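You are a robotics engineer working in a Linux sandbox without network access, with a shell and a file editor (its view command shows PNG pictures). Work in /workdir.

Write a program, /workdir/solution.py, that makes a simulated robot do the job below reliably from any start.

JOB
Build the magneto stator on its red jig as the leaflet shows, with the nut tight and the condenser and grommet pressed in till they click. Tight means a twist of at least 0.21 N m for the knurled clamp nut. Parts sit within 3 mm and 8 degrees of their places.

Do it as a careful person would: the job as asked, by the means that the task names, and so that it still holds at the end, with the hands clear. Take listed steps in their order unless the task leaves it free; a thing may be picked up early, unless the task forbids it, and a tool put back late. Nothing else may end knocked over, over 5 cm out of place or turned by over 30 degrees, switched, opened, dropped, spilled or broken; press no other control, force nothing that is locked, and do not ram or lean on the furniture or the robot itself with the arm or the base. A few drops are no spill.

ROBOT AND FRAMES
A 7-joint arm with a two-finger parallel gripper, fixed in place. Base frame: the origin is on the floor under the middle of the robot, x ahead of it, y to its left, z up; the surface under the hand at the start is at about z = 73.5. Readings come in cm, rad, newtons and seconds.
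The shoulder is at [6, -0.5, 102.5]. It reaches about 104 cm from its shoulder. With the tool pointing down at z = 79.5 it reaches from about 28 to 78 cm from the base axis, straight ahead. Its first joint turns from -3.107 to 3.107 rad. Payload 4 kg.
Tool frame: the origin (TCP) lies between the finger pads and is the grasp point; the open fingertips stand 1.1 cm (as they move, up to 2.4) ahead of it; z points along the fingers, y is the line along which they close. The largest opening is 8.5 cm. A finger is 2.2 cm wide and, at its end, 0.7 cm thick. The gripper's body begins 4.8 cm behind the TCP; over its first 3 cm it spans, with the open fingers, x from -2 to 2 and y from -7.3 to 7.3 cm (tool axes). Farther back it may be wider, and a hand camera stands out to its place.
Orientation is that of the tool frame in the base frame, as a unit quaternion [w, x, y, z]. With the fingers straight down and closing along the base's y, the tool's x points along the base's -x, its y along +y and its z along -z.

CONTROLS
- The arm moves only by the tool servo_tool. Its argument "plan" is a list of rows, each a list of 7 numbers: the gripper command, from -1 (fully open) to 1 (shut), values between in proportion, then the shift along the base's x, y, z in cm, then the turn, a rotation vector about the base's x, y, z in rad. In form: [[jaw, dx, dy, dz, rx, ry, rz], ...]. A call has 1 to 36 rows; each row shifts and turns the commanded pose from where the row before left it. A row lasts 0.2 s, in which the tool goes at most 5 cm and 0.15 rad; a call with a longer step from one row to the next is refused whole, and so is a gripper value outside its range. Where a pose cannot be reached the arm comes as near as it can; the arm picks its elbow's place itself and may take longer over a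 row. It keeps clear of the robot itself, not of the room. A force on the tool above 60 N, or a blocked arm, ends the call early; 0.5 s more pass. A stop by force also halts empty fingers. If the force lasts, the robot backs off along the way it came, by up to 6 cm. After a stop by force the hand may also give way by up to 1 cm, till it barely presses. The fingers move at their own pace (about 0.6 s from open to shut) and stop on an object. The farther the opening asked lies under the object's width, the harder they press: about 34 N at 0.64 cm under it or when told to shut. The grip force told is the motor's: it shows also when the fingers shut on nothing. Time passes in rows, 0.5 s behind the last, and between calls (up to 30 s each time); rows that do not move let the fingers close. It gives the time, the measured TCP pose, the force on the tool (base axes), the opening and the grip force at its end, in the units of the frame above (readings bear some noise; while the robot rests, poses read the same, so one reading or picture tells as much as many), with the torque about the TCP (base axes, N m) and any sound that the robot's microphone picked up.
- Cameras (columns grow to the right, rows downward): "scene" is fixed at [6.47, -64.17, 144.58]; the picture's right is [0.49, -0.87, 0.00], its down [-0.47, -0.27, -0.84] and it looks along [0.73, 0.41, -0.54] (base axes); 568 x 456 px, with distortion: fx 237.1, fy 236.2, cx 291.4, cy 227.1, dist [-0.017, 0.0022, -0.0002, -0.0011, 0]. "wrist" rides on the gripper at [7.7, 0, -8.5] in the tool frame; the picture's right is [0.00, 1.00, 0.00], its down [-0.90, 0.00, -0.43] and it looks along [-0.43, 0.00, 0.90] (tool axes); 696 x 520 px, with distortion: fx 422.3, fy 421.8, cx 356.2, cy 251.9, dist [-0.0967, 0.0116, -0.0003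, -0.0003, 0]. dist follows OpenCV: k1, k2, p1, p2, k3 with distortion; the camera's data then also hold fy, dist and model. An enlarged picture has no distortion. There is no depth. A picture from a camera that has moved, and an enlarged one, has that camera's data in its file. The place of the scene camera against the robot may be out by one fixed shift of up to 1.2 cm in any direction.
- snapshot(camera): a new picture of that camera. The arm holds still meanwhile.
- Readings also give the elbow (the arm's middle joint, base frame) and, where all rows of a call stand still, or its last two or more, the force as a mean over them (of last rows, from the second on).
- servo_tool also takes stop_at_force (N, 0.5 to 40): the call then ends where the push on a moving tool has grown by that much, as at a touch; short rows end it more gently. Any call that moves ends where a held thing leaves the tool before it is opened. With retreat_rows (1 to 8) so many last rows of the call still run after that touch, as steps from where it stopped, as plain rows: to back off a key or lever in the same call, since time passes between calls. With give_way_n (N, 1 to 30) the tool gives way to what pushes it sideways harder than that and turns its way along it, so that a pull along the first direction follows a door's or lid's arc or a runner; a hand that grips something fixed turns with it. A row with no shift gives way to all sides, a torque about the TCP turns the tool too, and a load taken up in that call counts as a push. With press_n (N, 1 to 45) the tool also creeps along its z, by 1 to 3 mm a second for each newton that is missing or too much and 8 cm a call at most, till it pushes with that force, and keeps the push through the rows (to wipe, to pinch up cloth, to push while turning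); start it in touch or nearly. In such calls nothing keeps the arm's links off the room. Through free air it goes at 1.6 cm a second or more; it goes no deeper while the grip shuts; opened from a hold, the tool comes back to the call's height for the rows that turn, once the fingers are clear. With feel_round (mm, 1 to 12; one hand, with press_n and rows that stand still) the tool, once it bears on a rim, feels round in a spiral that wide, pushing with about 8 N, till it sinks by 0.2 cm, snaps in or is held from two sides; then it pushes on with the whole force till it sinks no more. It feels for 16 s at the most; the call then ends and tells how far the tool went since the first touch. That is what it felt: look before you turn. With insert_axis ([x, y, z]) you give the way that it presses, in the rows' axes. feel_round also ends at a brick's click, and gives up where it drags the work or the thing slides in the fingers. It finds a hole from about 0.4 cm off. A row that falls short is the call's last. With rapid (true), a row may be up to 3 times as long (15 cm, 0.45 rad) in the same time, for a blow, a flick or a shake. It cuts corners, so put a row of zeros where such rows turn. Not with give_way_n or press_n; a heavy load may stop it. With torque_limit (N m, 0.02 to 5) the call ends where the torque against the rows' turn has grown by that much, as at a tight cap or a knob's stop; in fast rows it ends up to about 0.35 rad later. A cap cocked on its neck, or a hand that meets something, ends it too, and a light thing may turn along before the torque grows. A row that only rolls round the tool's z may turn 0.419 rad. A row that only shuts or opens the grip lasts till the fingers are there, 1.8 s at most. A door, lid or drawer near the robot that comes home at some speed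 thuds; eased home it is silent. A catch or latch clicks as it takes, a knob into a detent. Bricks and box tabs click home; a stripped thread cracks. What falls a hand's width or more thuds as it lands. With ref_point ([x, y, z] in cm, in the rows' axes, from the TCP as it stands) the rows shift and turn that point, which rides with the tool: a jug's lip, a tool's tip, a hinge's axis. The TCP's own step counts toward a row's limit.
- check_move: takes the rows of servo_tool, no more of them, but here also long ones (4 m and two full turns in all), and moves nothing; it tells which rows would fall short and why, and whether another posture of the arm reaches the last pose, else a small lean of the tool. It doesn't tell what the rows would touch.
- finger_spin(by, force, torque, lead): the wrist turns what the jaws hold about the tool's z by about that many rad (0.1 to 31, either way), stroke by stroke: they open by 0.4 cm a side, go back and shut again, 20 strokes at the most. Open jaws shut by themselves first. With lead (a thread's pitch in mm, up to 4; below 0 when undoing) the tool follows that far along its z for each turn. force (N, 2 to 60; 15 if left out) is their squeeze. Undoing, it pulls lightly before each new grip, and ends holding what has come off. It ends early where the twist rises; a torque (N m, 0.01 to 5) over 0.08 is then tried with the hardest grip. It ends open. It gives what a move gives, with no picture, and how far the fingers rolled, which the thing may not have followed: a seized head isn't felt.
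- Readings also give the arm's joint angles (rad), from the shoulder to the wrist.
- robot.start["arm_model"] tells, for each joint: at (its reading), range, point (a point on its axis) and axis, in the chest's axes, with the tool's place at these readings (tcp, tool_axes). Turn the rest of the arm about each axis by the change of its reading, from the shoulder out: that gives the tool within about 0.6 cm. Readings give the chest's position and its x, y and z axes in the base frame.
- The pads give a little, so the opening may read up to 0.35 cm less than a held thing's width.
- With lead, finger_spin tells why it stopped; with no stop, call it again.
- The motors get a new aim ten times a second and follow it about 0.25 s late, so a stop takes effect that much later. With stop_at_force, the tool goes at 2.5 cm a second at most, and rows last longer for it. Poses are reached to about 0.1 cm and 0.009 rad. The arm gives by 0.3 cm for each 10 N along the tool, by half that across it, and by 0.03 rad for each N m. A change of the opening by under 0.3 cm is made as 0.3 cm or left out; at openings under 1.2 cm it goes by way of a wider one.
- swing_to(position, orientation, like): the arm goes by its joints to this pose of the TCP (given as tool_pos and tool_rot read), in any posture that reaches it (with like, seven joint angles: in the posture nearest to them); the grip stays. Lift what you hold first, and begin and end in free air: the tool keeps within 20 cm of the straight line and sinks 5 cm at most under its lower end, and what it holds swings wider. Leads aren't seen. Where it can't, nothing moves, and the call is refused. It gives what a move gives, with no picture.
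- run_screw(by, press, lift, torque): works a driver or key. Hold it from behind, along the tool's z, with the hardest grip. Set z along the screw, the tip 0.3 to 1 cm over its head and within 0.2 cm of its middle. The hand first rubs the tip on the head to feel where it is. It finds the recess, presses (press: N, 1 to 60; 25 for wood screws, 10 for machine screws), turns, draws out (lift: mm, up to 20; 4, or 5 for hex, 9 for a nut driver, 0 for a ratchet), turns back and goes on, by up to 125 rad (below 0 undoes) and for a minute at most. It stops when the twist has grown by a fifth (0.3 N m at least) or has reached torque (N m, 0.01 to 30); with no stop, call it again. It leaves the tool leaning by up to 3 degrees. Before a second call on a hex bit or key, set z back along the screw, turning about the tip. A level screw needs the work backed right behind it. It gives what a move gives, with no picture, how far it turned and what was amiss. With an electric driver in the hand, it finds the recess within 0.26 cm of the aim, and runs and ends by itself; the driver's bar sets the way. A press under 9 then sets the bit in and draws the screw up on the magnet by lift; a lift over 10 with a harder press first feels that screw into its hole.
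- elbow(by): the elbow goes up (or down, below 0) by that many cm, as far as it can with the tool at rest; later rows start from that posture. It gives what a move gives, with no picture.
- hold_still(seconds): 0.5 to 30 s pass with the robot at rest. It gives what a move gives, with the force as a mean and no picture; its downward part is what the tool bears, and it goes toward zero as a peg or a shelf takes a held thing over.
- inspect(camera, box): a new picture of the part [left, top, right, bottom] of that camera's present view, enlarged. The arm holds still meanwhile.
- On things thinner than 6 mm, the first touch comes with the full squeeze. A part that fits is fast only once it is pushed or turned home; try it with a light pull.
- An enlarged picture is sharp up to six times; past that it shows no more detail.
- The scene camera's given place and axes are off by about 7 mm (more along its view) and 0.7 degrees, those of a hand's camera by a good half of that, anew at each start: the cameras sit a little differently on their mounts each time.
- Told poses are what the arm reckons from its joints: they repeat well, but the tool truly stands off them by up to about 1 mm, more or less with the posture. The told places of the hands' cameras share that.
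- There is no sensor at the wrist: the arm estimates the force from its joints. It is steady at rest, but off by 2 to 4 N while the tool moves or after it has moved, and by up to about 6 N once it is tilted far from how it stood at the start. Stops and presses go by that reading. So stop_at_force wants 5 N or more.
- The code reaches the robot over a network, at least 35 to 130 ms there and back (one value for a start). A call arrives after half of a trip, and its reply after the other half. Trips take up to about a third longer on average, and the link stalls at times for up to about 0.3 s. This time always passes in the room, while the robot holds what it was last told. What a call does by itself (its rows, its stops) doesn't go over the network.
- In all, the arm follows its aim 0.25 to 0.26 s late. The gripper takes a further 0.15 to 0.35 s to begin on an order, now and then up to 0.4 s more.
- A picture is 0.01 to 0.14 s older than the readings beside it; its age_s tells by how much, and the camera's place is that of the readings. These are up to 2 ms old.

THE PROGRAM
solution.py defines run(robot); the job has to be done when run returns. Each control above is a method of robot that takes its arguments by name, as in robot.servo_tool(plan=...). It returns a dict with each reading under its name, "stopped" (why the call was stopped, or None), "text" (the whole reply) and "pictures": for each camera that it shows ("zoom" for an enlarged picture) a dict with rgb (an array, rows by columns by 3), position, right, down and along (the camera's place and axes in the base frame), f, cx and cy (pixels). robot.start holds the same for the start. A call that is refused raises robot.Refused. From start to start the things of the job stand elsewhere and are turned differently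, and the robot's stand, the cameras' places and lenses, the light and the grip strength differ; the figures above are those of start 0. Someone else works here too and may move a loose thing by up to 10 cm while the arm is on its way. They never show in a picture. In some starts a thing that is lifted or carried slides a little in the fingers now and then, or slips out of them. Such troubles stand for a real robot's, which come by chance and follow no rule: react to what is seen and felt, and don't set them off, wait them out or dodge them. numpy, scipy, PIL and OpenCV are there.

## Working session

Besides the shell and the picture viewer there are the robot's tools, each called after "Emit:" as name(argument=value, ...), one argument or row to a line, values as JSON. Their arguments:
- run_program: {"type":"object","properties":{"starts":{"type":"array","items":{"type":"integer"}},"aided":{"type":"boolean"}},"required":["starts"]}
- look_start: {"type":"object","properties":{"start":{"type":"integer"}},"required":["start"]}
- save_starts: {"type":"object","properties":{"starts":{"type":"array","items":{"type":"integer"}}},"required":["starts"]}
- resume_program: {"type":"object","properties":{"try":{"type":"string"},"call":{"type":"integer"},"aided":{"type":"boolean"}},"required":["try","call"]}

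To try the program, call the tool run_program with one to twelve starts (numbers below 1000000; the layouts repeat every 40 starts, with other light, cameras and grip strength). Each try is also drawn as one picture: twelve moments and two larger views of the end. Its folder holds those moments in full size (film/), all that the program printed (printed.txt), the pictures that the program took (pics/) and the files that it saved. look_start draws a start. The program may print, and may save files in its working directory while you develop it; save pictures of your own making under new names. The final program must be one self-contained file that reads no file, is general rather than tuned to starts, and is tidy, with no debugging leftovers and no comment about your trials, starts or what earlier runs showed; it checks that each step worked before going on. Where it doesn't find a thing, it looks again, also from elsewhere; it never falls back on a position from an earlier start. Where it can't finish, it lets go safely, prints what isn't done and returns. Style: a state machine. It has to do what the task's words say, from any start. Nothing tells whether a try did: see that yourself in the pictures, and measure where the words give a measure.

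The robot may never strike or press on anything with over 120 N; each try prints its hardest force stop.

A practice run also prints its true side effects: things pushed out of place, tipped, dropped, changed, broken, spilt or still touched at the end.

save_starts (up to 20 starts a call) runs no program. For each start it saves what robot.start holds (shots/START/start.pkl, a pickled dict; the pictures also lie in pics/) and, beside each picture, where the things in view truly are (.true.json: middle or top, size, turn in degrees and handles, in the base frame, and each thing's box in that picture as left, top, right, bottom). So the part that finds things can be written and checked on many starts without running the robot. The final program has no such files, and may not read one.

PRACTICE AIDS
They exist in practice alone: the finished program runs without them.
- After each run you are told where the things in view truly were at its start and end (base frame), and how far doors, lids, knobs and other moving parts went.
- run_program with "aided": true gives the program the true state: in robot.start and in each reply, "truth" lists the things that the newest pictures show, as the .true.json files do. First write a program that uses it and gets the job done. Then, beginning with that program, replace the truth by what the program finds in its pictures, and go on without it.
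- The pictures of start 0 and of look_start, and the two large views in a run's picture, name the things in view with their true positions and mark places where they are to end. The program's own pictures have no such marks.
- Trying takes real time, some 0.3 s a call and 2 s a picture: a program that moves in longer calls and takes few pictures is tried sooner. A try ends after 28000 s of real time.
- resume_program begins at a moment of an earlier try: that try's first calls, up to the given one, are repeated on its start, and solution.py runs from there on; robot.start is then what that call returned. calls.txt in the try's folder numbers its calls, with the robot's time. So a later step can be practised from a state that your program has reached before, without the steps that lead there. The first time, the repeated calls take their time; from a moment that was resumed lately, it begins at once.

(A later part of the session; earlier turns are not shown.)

```bash
cd /workdir && sed -n 1,300p src/50_find.py
```

```text
# ---------------------------------------------------------------- finding loose parts

# A colour is (warmth, tint, light): log ratios red to blue, green to both, and brightness, each
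# counted from the board's. Each stuff has a line through the colours it takes on in light and
# shade, and a spread round that line.
COLOURS = {
    'board': ([(0, 0, 0.25), (0, 0, -0.1), (-0.02, 0, -0.45), (0, 0, -0.9)], (0.045, 0.016, 0.15)),
    'table': ([(-0.76, -0.04, 0.05), (-0.74, -0.04, -0.35), (-0.68, -0.03, -0.9)], (0.055, 0.02, 0.15)),
    'beech': ([(0.1, -0.07, 0.05), (0.2, -0.07, -0.4), (0.35, -0.06, -1.0)], (0.1, 0.03, 0.2)),
    'alu': ([(-0.46, -0.05, 0.65), (-0.46, -0.05, 0.25), (-0.35, -0.04, 0)], (0.05, 0.02, 0.15)),
    'iron': ([(-0.5, -0.06, 0.2), (-0.5, -0.06, -0.3), (-0.3, -0.04, -0.9)], (0.07, 0.02, 0.2)),
    'steel': ([(-0.45, -0.05, 0.8), (-0.45, -0.05, 0.2), (-0.38, -0.04, -0.6)], (0.12, 0.025, 0.2)),
    'white': ([(-0.42, -0.04, 0.7), (-0.38, -0.04, 0.4), (-0.32, -0.03, -0.1)], (0.09, 0.025, 0.15)),
    'black': ([(-0.45, -0.05, -0.5), (-0.42, -0.05, -1.0), (-0.35, -0.05, -1.7)], (0.16, 0.035, 0.2)),
    'red': ([(0.25, -0.3, 0), (0.45, -0.35, -0.5), (0.5, -0.35, -1.1)], (0.2, 0.08, 0.25)),
    'copper': ([(0.1, -0.11, 0.2), (0.6, -0.15, -0.4), (0.6, -0.14, -1.2)], (0.3, 0.04, 0.25)),
    'blue': ([(-1.35, -0.1, 0.1), (-1.45, -0.11, -0.3), (-1.2, -0.11, -1.1)], (0.15, 0.04, 0.2)),
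    'green': ([(-0.62, 0.45, 0.1), (-0.66, 0.57, -0.3), (-0.5, 0.45, -1.1)], (0.1, 0.1, 0.2)),
    'yellow': ([(0.7, 0.32, 0.25), (0.9, 0.38, -0.1), (1.15, 0.45, -0.9)], (0.2, 0.08, 0.2)),
    'brass': ([(-0.2, 0.1, 0.7), (0.45, 0.2, 0.3), (0.55, 0.2, -0.3), (0.7, 0.25, -1.0)], (0.25, 0.07, 0.25))}
COLOURS['chrome'] = COLOURS['steel']
STUFFS, METALS = list(COLOURS), ('alu', 'iron', 'steel')
# The most that a wrong colour counts against each stuff: chrome mirrors what lies round it.
DOUBTS = np.float32([0.5 if stuff == 'chrome' else 3 for stuff in STUFFS])
SHADES = [np.arange(-2.0, 1.9, 0.035), np.arange(-0.6, 0.9, 0.022), np.arange(-2.2, 1.1, 0.12)]


def colour_table():
    """Log odds of each stuff, against any odd colour, for each shade."""
    table = []
    for line, spread in COLOURS.values():
        knots = np.linspace(0, len(line) - 1, 10)
        bells = [np.exp(-0.5 * ((axis - np.interp(knots, range(len(line)), values)[:, None]) / s) ** 2) / s
                 for axis, values, s in zip(SHADES, np.transpose(line), spread)]
        table.append(np.log1p(np.einsum('ka,kb,kc->abc', *bells).ravel() / 4).astype(np.float16))
    return np.array(table)


ODDS = colour_table()
PART_ODDS = ODDS[STUFFS.index('alu'):].max(0)


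class Evidence:
    """A view's colours, at half size, weighed against the things known to be in it."""

    def __init__(self, view, board_colour):
        self.view = view
        rgb = cv2.GaussianBlur(view.rgb.astype(np.float32), (0, 0), 1.2)[::2, ::2]
        r, g, b = np.moveaxis(np.log(rgb + 8) - np.log(board_colour + 8), 2, 0)
        colour = np.stack([r - b, g - (r + b) / 2, (r + g + b) / 3], -1)
        colour[rgb.min(2) > 245] = COLOURS['white'][0][0]
        at = [np.round((c - axis[0]) / (axis[1] - axis[0])).astype(int)
              for c, axis in zip(np.moveaxis(colour, 2, 0), SHADES)]
        self.shade = np.ravel_multi_index(at, [len(axis) for axis in SHADES], mode='clip').astype(np.int32)
        self.known = np.maximum(self.odds('board'), self.odds('table'))
        self.open = np.pad(np.ones(np.subtract(self.shade.shape, 2), bool), 1)
        self.dismissed, self.lines = np.zeros_like(self.open), None

    def odds(self, stuff):
        return ODDS[STUFFS.index(stuff)][self.shade].astype(np.float32)

    def outline(self, pts, grow):
        """The pixels covered by the hull of these points, grown by that many cm."""
        mask = np.zeros(self.shade.shape, np.uint8)
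        hull = cv2.convexHull(np.clip(self.view.pixels(pts) * 4, -1e5, 1e5).astype(np.int32))
        cv2.fillConvexPoly(mask, hull, 1, shift=3)
        cv2.polylines(mask, [hull], True, 1, int(np.clip(grow * self.view.scale(pts.mean(0)), 1, 40)), shift=3)
        return mask > 0

    def cover(self, model, pose):
        """Notes that this thing hides whatever there is to find in its pixels."""
        for loft in model.lofts:
            verts = apply(pose, loft.verts.reshape(-1, 3))
            if model is CLUTTER:
                verts[:, 2] = verts[:, 2].min()
            self.open &= ~self.outline(verts, 0.2)

    def explain(self, model, pose, strictly=False):
        """Notes that this thing accounts for its pixels: for all, or strictly for those of its colours."""
        for loft in model.lofts:
            mask = self.outline(apply(pose, loft.verts.reshape(-1, 3)), 0.2)
            if mask.any():
                odds = self.odds(loft.stuff)
                if not strictly:
                    odds = np.maximum(odds, np.maximum(PART_ODDS[self.shade] - 0.3, 2))
                elif loft.stuff in METALS:
                    odds = np.max([self.odds(stuff) for stuff in METALS], 0)
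                self.known[mask] = (odds if loft is PLATE.model.lofts[0] else np.maximum(self.known, odds))[mask]

    def trace(self, solids):
        """Maps the edges that these things lack, by strength and doubled angle: metal on metal shows only so."""
        view, scale = self.view, self.view.scale(solids[0][1][:3, 3])
        dv, du = np.gradient(np.log(view.smooth + 20), axis=(0, 1))
        lines = ((dv - 1j * du) ** 2).sum(2)[::2, ::2]
        strange = np.uint8(self.open)
        for model, pose in solids:
            pts = apply(pose, model.pts[model.seen_edges(apply(inv(pose), view.eye))])
            for u, v in view.pixels(pts[view.clear(pts, solids, -0.1)]) / 2:
                cv2.circle(strange, (round(u), round(v)), int(0.06 * scale + 1), 0, -1)
            for loft in model.lofts:
                if loft.radius < 3 and loft.stuff not in ('alu', 'iron'):
                    strange[self.outline(apply(pose, loft.verts.reshape(-1, 3)), 0.2)] = 0
        self.lines = gaussian_filter(strange * lines / (abs(lines) + 0.003), 0.06 * scale) * 0.06 * scale

    def line_scores(self, model, turns, middles):
        """How much of the model's edges lies on the traced ones, for each of many poses."""
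        if self.lines is None:
            return np.zeros(len(turns))
        some = slice(None, None, len(model.pts) // 150 + 1)
        back = turns.transpose(0, 2, 1)
        world = (model.pts[some] - model.middle) @ back + middles[:, None]
        toward = np.einsum('kij,kj->ki', back, self.view.eye - middles)
        left, right = toward @ model.left[some].T > 0, toward @ model.right[some].T > 0
        uv = self.view.pixels(world)
        run = (self.view.pixels(world + model.along[some] * model.length[some, None] @ back) - uv) @ (1, 1j)
        lines = self.lines.ravel()[self.places(uv)] * np.conj(run) ** 2 / (abs(run) + 1e-6)
        shown = (left != right) | (left & model.sharp[some])
        return (lines.real * shown).sum(1) * some.step / self.view.scale(middles[0])

    def dismiss(self, blob):
        self.dismissed[(blob[:, 1] // 2).astype(int), (blob[:, 0] // 2).astype(int)] = True

    def places(self, uv):
        rows, columns = self.shade.shape
        return (np.clip(uv[..., 1] / 2 + 0.5, 0, rows - 1).astype(np.int32) * columns +
                np.clip(uv[..., 0] / 2 + 0.5, 0, columns - 1).astype(np.int32))

    def gain(self, stuffs, uv):
        """How much better than the known things the numbered stuffs account for those pixels."""
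        at = self.places(uv)
        odds = ODDS.ravel()[stuffs * ODDS.shape[1] + self.shade.ravel()[at]]
        least = -DOUBTS[stuffs] * (1 if self.lines is None else odds < 1.5)
        return np.clip(odds - self.known.ravel()[at], least, 4) * self.open.ravel()[at]

    def blobs(self):
        """The pixels of each patch that the known things don't account for."""
        odd = self.known < np.maximum(PART_ODDS[self.shade] - 0.5, 1.2)
        size = int(0.13 * self.view.scale(self.view.ground(self.view.size / 2, self.view.eye[2] - 28))) + 1
        if self.lines is not None:
            odd |= cv2.dilate(np.uint8(abs(self.lines) > 0.55), np.ones((2 * size, 2 * size))) > 0
        odd = (odd & self.open & ~self.dismissed).astype(np.uint8)
        odd = cv2.morphologyEx(odd, cv2.MORPH_OPEN, np.ones((size, size)))
        count, label = cv2.connectedComponents(cv2.morphologyEx(odd, cv2.MORPH_CLOSE, np.ones((size, size))))
        return [np.argwhere(label == k)[:, ::-1] * 2.0 for k in range(1, count)]


class Relief:
    """The height of the topmost surface at each place on and round the board, in cells of 1 mm.

    Where the room under the plate is to count, a second relief gives the floor of that cellar.
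    """

    def __init__(self, board, solids, cellar=None):
        self.corner, self.cellar = board[:2, 3] - 60, cellar
        self.table = board[2, 3] + TABLE_Z
        self.maps = {0: np.full((1200, 1200), self.table, np.float32)}
        for model, pose in solids:
            for loft in model.lofts:
                self.add(loft, pose)
                if model is FIXTURES and loft is model.lofts[0]:
                    for hole in (board @ RACK_HOLES)[:, :3, 3]:
                        cv2.circle(self.maps[0], tuple(map(int, self.cell(hole))), 4, hole[2], -1)

    def cell(self, pts):
        return np.clip((pts[..., :2] - self.corner) * 10 + 0.5, 0, 1199).astype(np.int32)

    def add(self, loft, pose):
        verts = apply(pose, loft.verts.reshape(-1, 3))
        low, high = self.cell(verts).min(0), self.cell(verts).max(0) + 1
        patch = self.maps[0][low[1]:high[1], low[0]:high[0]]
        mask = np.zeros(patch.shape, np.uint8)
        hull = cv2.convexHull((((verts[:, :2] - self.corner) * 10 - low) * 8).astype(np.int32))
        cv2.fillConvexPoly(mask, hull, 1, shift=3)
        x, y = (self.corner[k] + np.arange(low[k], high[k]) / 10 for k in (0, 1))
        top = np.full(patch.shape, verts[:, 2].max())
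        for normal in loft.normals @ pose[:3, :3].T:
            if 0.2 < normal[2] < 0.99999:
                plane = (verts @ normal).max() - normal[0] * x - normal[1] * y[:, None]
                top = np.minimum(top, plane / normal[2])
        np.maximum(patch, top * mask, out=patch)

    def at(self, pts, grow=0.0):
        """The greatest height within grow of each point."""
        if grow not in self.maps:
            size = (2 * round(grow * 10) + 1,) * 2
            shape = cv2.getStructuringElement(cv2.MORPH_ELLIPSE if grow < 1 else cv2.MORPH_RECT, size)
            self.maps[grow] = cv2.dilate(self.maps[0], shape)
        cell = self.cell(pts)
        return self.maps[grow][cell[..., 1], cell[..., 0]]

    def room(self, pts, grow=0.0):
        """How high each set of points keeps above everything."""
        z = pts[..., 2]
        room = z - self.at(pts, grow)
        if self.cellar:
            room = np.maximum(room, np.minimum(z - self.cellar.at(pts, grow), self.table - TABLE_Z - grow - z))
        return room.min(-1)

    def level_round(self, point, radius):
        ring = np.mgrid[-1:1:25j, -1:1:25j].reshape(2, -1).T
        return np.ptp(self.at(point[:2] + ring[norm(ring) <= 1] * radius)) < 0.1


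class Finder:
    """Tells which part shows in a patch of some views, and how it lies."""

    def __init__(self, evidence, relief, others, kinds):
        self.evidence, self.relief, self.others, self.kinds = evidence, relief, others, kinds
        self.views = [e.view for e in evidence]
        self.rng = np.random.default_rng(0)

    def colour_scores(self, model, turns, spots):
        """Sets the model down with each turn at each spot; returns its middles and their scores."""
        pts, normals, areas, lofts = model.skin
        stuffs = np.array([STUFFS.index(loft.stuff) for loft in model.lofts])[lofts]
        back = turns.transpose(0, 2, 1).astype(np.float32)
        world = (pts - model.middle).astype(np.float32) @ back
        world[..., :2] += spots[:, None]
        middles = np.c_[spots, (self.relief.at(world) - world[..., 2]).max(1)]
        world[..., 2] += middles[:, 2:]
        scores = 0
        for evidence in self.evidence:
            toward = np.einsum('kij,kj->ki', back, unit(evidence.view.eye - middles))
            shown = np.maximum(toward @ normals.T, 0) * areas
            scores = scores + (evidence.gain(stuffs, evidence.view.pixels(world)) * shown).sum(1)
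            scores += 2 * evidence.line_scores(model, turns, middles)
        return middles, scores

    def swarm(self, model, spots, down=None):
        """The pose that suits the colours best: lying with that axis down, or in any way."""
        count = 300 if down is not None else 900
        turns = Rotation.from_rotvec(self.rng.uniform(-PI, PI, (count, 1)) * EZ)
        if down is None:
            turns = Rotation.from_quat(self.rng.standard_normal((count, 4)))
            if model.radius > 4:
                turns = Rotation.from_rotvec(turns.as_rotvec() * (0.1, 0.1, 1.2))
        else:
            turns = turns * Rotation.from_rotvec(turn_between(down, -EZ))
        spots = spots[self.rng.integers(len(spots), size=count)]
        free = EZ if down is not None else np.array([1, 1, 1]) * min(1, 2 / model.radius)
        for size in (1, 0.7, 0.45, 0.3, 0.18, 0.1, 0):
            middles, scores = self.colour_scores(model, turns.as_matrix(), spots)
            best = np.argsort(-scores)[:int(3 + count * size / 12)]
            pick = np.r_[best, best[self.rng.integers(len(best), size=count // 2)]]
            noise = self.rng.standard_normal((len(pick), 5)) * size
            noise[:len(best)] = 0
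            turns = Rotation.from_rotvec(noise[:, :3] * free * 0.4) * turns[pick]
            spots = spots[pick] + noise[:, 3:] * (0.2 + 0.12 * model.radius)
        return frame(middles[best[0]], turns[0].as_rotvec()) @ frame(-model.middle), scores[best[0]]

    def colour_score(self, model, pose):
        """The area, in the mean of the views, times the log odds that the model gains there."""
        stuffs = np.array([STUFFS.index(loft.stuff) for loft in model.lofts])
        middle, back, total = apply(pose, model.middle), inv(pose), 0
        grid = np.mgrid[-1:1:48j, -1:1:48j].reshape(2, -1).T * model.radius * 1.15
        for evidence in self.evidence:
            view = evidence.view
            uv = view.pixels(middle) + grid * view.scale(middle)
            depth, lofts = model.cast(apply(back, view.eye), view.rays(uv) @ back[:3, :3].T)
            met = np.isfinite(depth)
            total += evidence.gain(stuffs[lofts[met]], uv[met]).sum() * (model.radius * 2.3 / 47) ** 2
            total += evidence.line_scores(model, pose[None, :3, :3], middle[None])[0]
        return total / len(self.evidence)

    def turn_plate(self, pose):
        """The plate's pose, turned so that its coloured dots lie on the pictures'."""
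        turns = [pose @ rot_z(a) for a in np.arange(0, 2 * PI, 0.03)]
        votes = 0
        for dot in PLATE.model.lofts[-2:]:
            pts = np.array([apply(T, (dot.verts[0, ::4] + dot.middle) / 2) for T in turns])
            for e in self.evidence:
                votes += np.maximum(e.gain(STUFFS.index(dot.stuff), e.view.pixels(pts)), 0).sum(1)
        return turns[np.convolve(np.tile(votes, 3), np.hanning(7), 'same')[len(turns):-len(turns)].argmax()]

    def polish(self, kind, pose):
        """The part drawn onto the edges, with its score and the share of its edges that show."""
        model = kind.model
        fit = Fit(self.views, model, pose, 0.35 * max(1, model.radius / 3), self.others)
        if kind is PLATE:
            fit = Fit(self.views, model, self.turn_plate(fit.pose), 0.4, self.others)
        part = Part(kind, fit.pose)
        floating = abs(self.relief.room(apply(fit.pose, model.skin[0])))
        askew = norm(turn_between(-fit.pose[2, :3], kind.rest_near(-fit.pose[2, :3])[0]))
        level = self.relief.level_round(part.middle, model.radius)
        part.support = fit.support
        part.score = self.colour_score(model, fit.pose) + fit.seen * (fit.support - 0.45) / len(self.views)
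        part.score -= min(askew / 0.15, 1) * (2 if level else 0.7) + np.clip(5 * floating - 1, 0, 2)
        return part

    def other_ways(self, part):
        """The poses in which the part could lie on its spot, those whose edges show best."""
        model, options = part.kind.model, []
        slides = np.c_[np.mgrid[-0.3:0.31:0.1, -0.3:0.31:0.1, -0.1:0.11:0.1].reshape(3, -1).T, np.zeros((147, 3))]
        for down in [axis for axis, _ in part.kind.rests] + [LEANING] * part.kind.is_round:
            for spin in SPINS[:1 if part.kind.is_round and abs(down[2]) == 1 else None]:
                pose = frame(part.middle) @ spin @ frame(turn=turn_between(down, -EZ)) @ frame(-model.middle)
                pose = moved(pose, -EZ * self.relief.room(apply(pose, model.skin[0])))
                steps = slides @ carried(frame(turn=turn_of(pose))).T
```

```bash
cd /workdir && sed -n 300,560p src/50_find.py
```

```text
                steps = slides @ carried(frame(turn=turn_of(pose))).T
                sights = [(Edges(v, model, pose, 0.45 * v.scale(part.middle), ()), v) for v in self.views]
                votes = sum(e.votes(steps, 0.06 * v.scale(part.middle) + 0.5) / (e.weight.sum() + 1) for e, v in sights)
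                options.append((votes.max(), stepped(pose, steps[votes.argmax()])))
        return [pose for _, pose in sorted(options, key=lambda option: -option[0])[:4]]

    def lay_flat(self, part):
        """Sets a part that lies nearly flat squarely on its surface, if its edges bear that out."""
        model = part.kind.model
        down = part.pose[:3, :3] @ part.kind.rest_near(-part.pose[2, :3])[0]
        if norm(turn_between(down, -EZ)) < 0.14 / max(1, model.radius / 2):
            pose = turned(part.pose, turn_between(down, -EZ), part.middle)
            low = apply(pose, model.corners)
            low = low[low[:, 2] < low[:, 2].min() + 0.02]
            drop = np.percentile(low[:, 2] - self.relief.at(low), 20)
            pose = moved(pose, -EZ * drop * (abs(drop) < 0.5))
            held = trust(pose, frame(part.middle), (0.15, 0.15, 0.005), (0.001, 0.001, 0.05))
            fit = Fit(self.views, model, pose, 0.25, self.others, held)
            if fit.support > part.support - 0.25:
                part.pose = fit.pose

    def suspects(self, evidence, blob, area):
        """The kinds whose colours and size would suit a good part of the patch."""
        odds = ODDS[:, evidence.shade[(blob[:, 1] // 2).astype(int), (blob[:, 0] // 2).astype(int)]]
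        likely = (odds > 1.5) & (odds > odds.max(0) - 2.5)
        likely[STUFFS.index('chrome')] |= likely[STUFFS.index('red')]
        shares = [likely[STUFFS.index(kind.body.stuff)].mean() for kind in self.kinds]
        return [kind for kind, share in zip(self.kinds, shares)
                if share > 0.06 and share * area > (0.3 if kind.is_wide else 0.08) * kind.model.radius ** 2]

    def identify(self, evidence, blob, level):
        """The part that shows in this patch of one of the views, with the kinds it might also be."""
        view = evidence.view
        uv = blob[self.rng.integers(len(blob), size=200)]
        uv += (blob.mean(0) - uv) * self.rng.random((200, 1))
        under = self.relief.at(view.ground(uv, level))
        spots = view.ground(uv, under[:, None] + self.rng.uniform(0.3, 1.4, (200, 1)))
        area = len(blob) * (2 / view.scale(spots.mean(0))) ** 2
        free = [None] * (1 if self.relief.level_round(spots.mean(0), 2.5) else 2)
        guesses = [(kind, *self.swarm(kind.model, spots[:, :2], down))
                   for kind in self.suspects(evidence, blob, area)
                   for down in [axis for axis, _ in kind.rests] + free]
        guesses.sort(key=lambda guess: -guess[2])
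        parts = [self.polish(kind, pose) for kind, pose, score in guesses[:8] if score > 0.5 * guesses[0][2]]
        if not parts:
            return None
        best = max(parts, key=lambda part: part.score)
        if best.kind in (NUT, PEG, TERMINAL, PICKUP, GROMMET, CONDENSER):
            for turn in HALF_TURNS[:1 if best.kind.is_round else 2]:
                parts.append(self.polish(best.kind, best.pose @ turned(np.eye(4), turn, best.kind.body.middle)))
        best = max(parts, key=lambda part: part.score)
        if not best.kind.is_wide and best.support < 0.8 and best.score > best.kind.model.radius ** 2:
            parts += [self.polish(best.kind, pose) for pose in self.other_ways(best)]
            parts += [self.polish(part.kind, part.pose) for part in sorted(parts, key=lambda part: -part.score)[:3]]
        best = max(parts, key=lambda part: part.score)
        best.rivals, best.views = {guess[0] for guess in guesses}, len(self.views)
        return best


class Bench:
    """What is known of the bench: the fixed things, the seats and the loose parts.

    The board's frame is the jig's as it was first found; the jig itself may slide on the board.
    """

    def __init__(self, jig, views):
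        self.board, self.jig = jig, Part(Kind('jig', JIG, [], []), jig)
        self.seats, self.loose, self.lumps = leaflet_steps(self.jig), [], []
        self.leaflet = jig @ shift(19, -1, TABLE_Z)
        rack = Part(Kind('rack', FIXTURES, [], []), jig)
        self.rack = [Seat(PEG, rack, at, 1.25, 0.7, tilt=MOST_TILT) for at in RACK_HOLES]
        pts = apply(jig, [(x, y, BOARD_Z) for x in range(-10, 14) for y in range(-10, 11)
                          if max(abs(x), abs(y)) > 7])
        self.colour = np.median(np.vstack([
            sample(v.rgb, v.pixels(pts)[None])[0][v.clear(pts, [self.jig.solid, *v.fingers()], 0.3)]
            for v in views]), 0)

    def find_leaflet(self, views):
        held = trust(self.leaflet, self.leaflet, (1, 1.5, 0.01), (0.001, 0.001, 0.03))
        fits = [Fit(views, LEAFLET, self.leaflet @ shift(0, y), 2.0, held=held) for y in (-5, -2.5, 0, 2.5, 5)]
        self.leaflet = max(fits, key=lambda fit: fit.support).pose

    def stopovers(self, kind):
        """The free holes of the rack, in which a peg can be stood up to be gripped anew."""
        return [hole for hole in self.rack if hole.kind is kind
                and all(norm(part.middle - hole.middle) > 1.5 for part in self.loose)]

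    def standing(self, but=None):
        """The (model, pose) pairs of the board and all that is built on it."""
        parts = [self.jig] + [seat for seat in self.seats if seat.filled]
        return [(BOARD, self.board), (FIXTURES, self.board)] + [p.solid for p in parts if p is not but]

    def lacks(self, kind):
        """How many more parts of the kind are needed than have been found."""
        return (sum(seat.kind is kind and not seat.filled for seat in self.seats) -
                sum(part.kind is kind for part in self.loose))

    def aloft(self, point):
        """Whether the point lies above the plate, once that is on the jig."""
        x, y, z = apply(inv(self.jig.pose), point)
        return self.seats[0].filled and z > 0 and math.hypot(x, y) < RIM + 1

    def way_out(self, part):
        """The level shift that would bring the part out from under the plate."""
        centre = self.jig.pose[:3, 3]
        out = unit((part.middle - centre) * (1, 1, 0))
        under = RIM + 0.2 - ((apply(part.pose, part.kind.model.corners) - centre) @ out).min()
        return out * max(under, 0) * (self.seats[0].filled and part.middle[2] < centre[2])

    def relief(self, but=None):
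        """The heights of everything that the hand has to keep clear of."""
        standing = self.standing()
        rest = [part.solid for part in self.loose + self.lumps if part is not but]
        rest += [(CLUTTER, self.board), (LEAFLET_STAND, self.leaflet)]
        cellar = Relief(self.board, standing[:3] + rest) if but and self.way_out(but).any() else None
        relief = Relief(self.board, standing + rest, cellar)
        if but and but.kind.is_wide:
            for loft in but.kind.model.lofts:
                if loft is not but.kind.body:
                    relief.add(loft, but.pose)
        return relief

    def evidence(self, view):
        """The view's colours, without what the leaflet, the clutter and the fingers hide."""
        evidence = Evidence(view, self.colour)
        for solid in [(LEAFLET, self.leaflet), (CLUTTER, self.board), *view.fingers()]:
            evidence.cover(*solid)
        return evidence

    def study(self, views, point, radius, afresh=True):
        """Finds the loose parts that lie on the bench within the radius round the point; returns them."""
        def near(places):
            x, y, _ = np.moveaxis(apply(inv(self.leaflet), places), -1, 0)
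            return (norm((places - point)[..., :2]) < radius) & ((x < 1) | (abs(y) > 23))

        def elsewhere(parts):
            return [part for part in parts if not near(part.middle) or self.aloft(part.middle)]

        self.loose, self.lumps = elsewhere(self.loose) if afresh else self.loose, elsewhere(self.lumps)
        evidence, standing = [self.evidence(view) for view in views], self.standing()
        loose, level, found = [part.solid for part in self.loose], self.board[2, 3] + BOARD_Z + 0.5, []
        for e in evidence:
            for solid in [self.jig.solid, *loose]:
                e.explain(*solid)
            e.explain(*standing[1], strictly=True)
            for solid in standing[3:]:
                e.cover(*solid)
        finder = Finder(evidence, Relief(self.board, standing[:3]), standing[1:] + loose, KINDS)
        for e in evidence:
            for _ in range(20):
                blobs = [(blob, e.view.ground(blob, level)) for blob in e.blobs()]
                blobs = [blob for blob, at in blobs if near(at).mean() > 0.25
                         and len(blob) * (2 / e.view.scale(at.mean(0))) ** 2 > 0.45]
                if not blobs:
                    break
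                blob = max(blobs, key=len)
                part = finder.identify(e, blob, level)
                if part and part.support > 0.5 and part.score > 2 * part.kind.model.radius ** 2:
                    finder.lay_flat(part)
                    self.loose = [p for p in self.loose if not part.takes_in(p.middle)] + [part]
                    found.append(part)
                    finder.others = finder.others + [part.solid]
                    for other in evidence:
                        other.explain(*part.solid)
                else:
                    e.dismiss(blob)
                    if part and part.score > 3:
                        self.lumps.append(part)
        return found

    def study_stator(self, views):
        """Finds a missing part that lies loose on top of the stator; returns it in a list."""
        self.loose = [part for part in self.loose if not self.aloft(part.middle)]
        evidence, standing, jig = [self.evidence(view) for view in views], self.standing(), self.jig.pose
        for e in evidence:
            for solid in standing[1:]:
                e.explain(*solid, strictly=True)
            e.open &= e.outline(apply(jig, ROOM_ALOFT), 0)
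            for part in self.loose:
                e.explain(*part.solid)
            e.trace(standing[2:])
        finder = Finder(evidence, Relief(self.board, standing), standing[1:], [k for k in KINDS if self.lacks(k) > 0])
        parts = [finder.identify(e, blob, jig[2, 3] + 1.5)
                 for e in evidence for blob in sorted(e.blobs(), key=len)[-5:]]
        parts = [part for part in parts if part and self.aloft(part.middle)
                 and part.support > 0.6 and part.score > 2.5 * part.kind.model.radius ** 2]
        found = sorted(parts, key=lambda part: part.score)[-1:]
        for part in found:
            finder.lay_flat(part)
        self.loose += found
        return found

    def seated(self, views, seat):
        """The part as it shows in its seat or on the way into it, or None."""
        model, others = seat.kind.model, self.standing(seat)[2:]
        along = abs(seat.own_way)
        best = None
        for short in np.arange(0, seat.run, 0.5):
            pose = moved(seat.pose, -seat.way * short)
            held = trust(pose, pose @ frame(model.middle), 0.05 + 0.2 * along, (0.025, 0.025, 0.03))
            fit = Fit(views, model, pose, 0.4, others, held)
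            best = fit if best is None or fit.support > best.support + 0.05 else best
            if best.support > 0.8:
                break
        part = Part(seat.kind, best.pose)
        fits = seat.aside(part) < 0.25 and part.miss(seat.pose)[1] < 0.12 and seat.short(part) > -0.3
        return part if fits and best.support > 0.55 else None

    def refit(self, views, carrier, others):
        """Draws a part that carries seats onto the views; returns whether it shows in them.

        Once clamped, the core takes the jig and all the rest along.
        """
        model, pose, others = carrier.kind.model, carrier.pose, others + self.standing(carrier)[2:]
        swing = 0.003 if carrier is self.jig else 0.015
        fit = Fit(views, model, pose, 0.3, others, trust(pose, pose, (0.06, 0.06, 0.01), (0.001, 0.001, swing)))
        if fit.support < 0.85:
            far = Fit(views, model, pose, 0.9, others, trust(pose, pose, (0.3, 0.3, 0.01), (0.001, 0.001, 4 * swing)))
            fit = far if far.support > fit.support + 0.1 else fit
        if fit.seen < 8 * len(views) or fit.support < 0.5:
            return False
        if carrier.kind is CORE and any(seat.locked for seat in self.seats):
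            self.jig.pose = fit.pose @ inv(carrier.at)
        else:
            carrier.pose = fit.pose
        return True

    def find_shifted_jig(self, views, others):
        """Seeks the jig, or the plate on it, all round its place; returns whether it has been shifted."""
        top = self.seats[0] if self.seats[0].filled else self.jig
        home, solids = top.pose, self.standing(top)[2:]

        def fit_from(pose, reach):
            riders = [(model, pose @ inv(home) @ at) for model, at in solids]
            held = trust(pose, pose, (reach / 2, reach / 2, 0.01), (0.001, 0.001, 0.05))
            return Fit(views, top.kind.model, pose, reach, others + riders, held)

        def best_of(poses, reach):
            return max((fit_from(pose, reach) for pose in poses), key=lambda fit: fit.seen * (fit.support - 0.3))

        if fit_from(home, 0.3).support > 0.8:
            return False
        rough = best_of([home @ shift(x, y) for x, y in product(range(-9, 10, 3), repeat=2)], 2.0)
        fit = fit_from(best_of([rough.pose @ rot_z(0.12 * k) for k in range(-4, 5)], 0.6).pose, 0.3)
        off, askew = gap(fit.pose, home)
        shifted = fit.support > 0.7 and fit.seen > 20 * len(views) and (off > 0.25 or askew > 0.03)
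        if shifted:
            self.jig.pose = fit.pose @ inv(home) @ self.jig.pose
        return shifted
```

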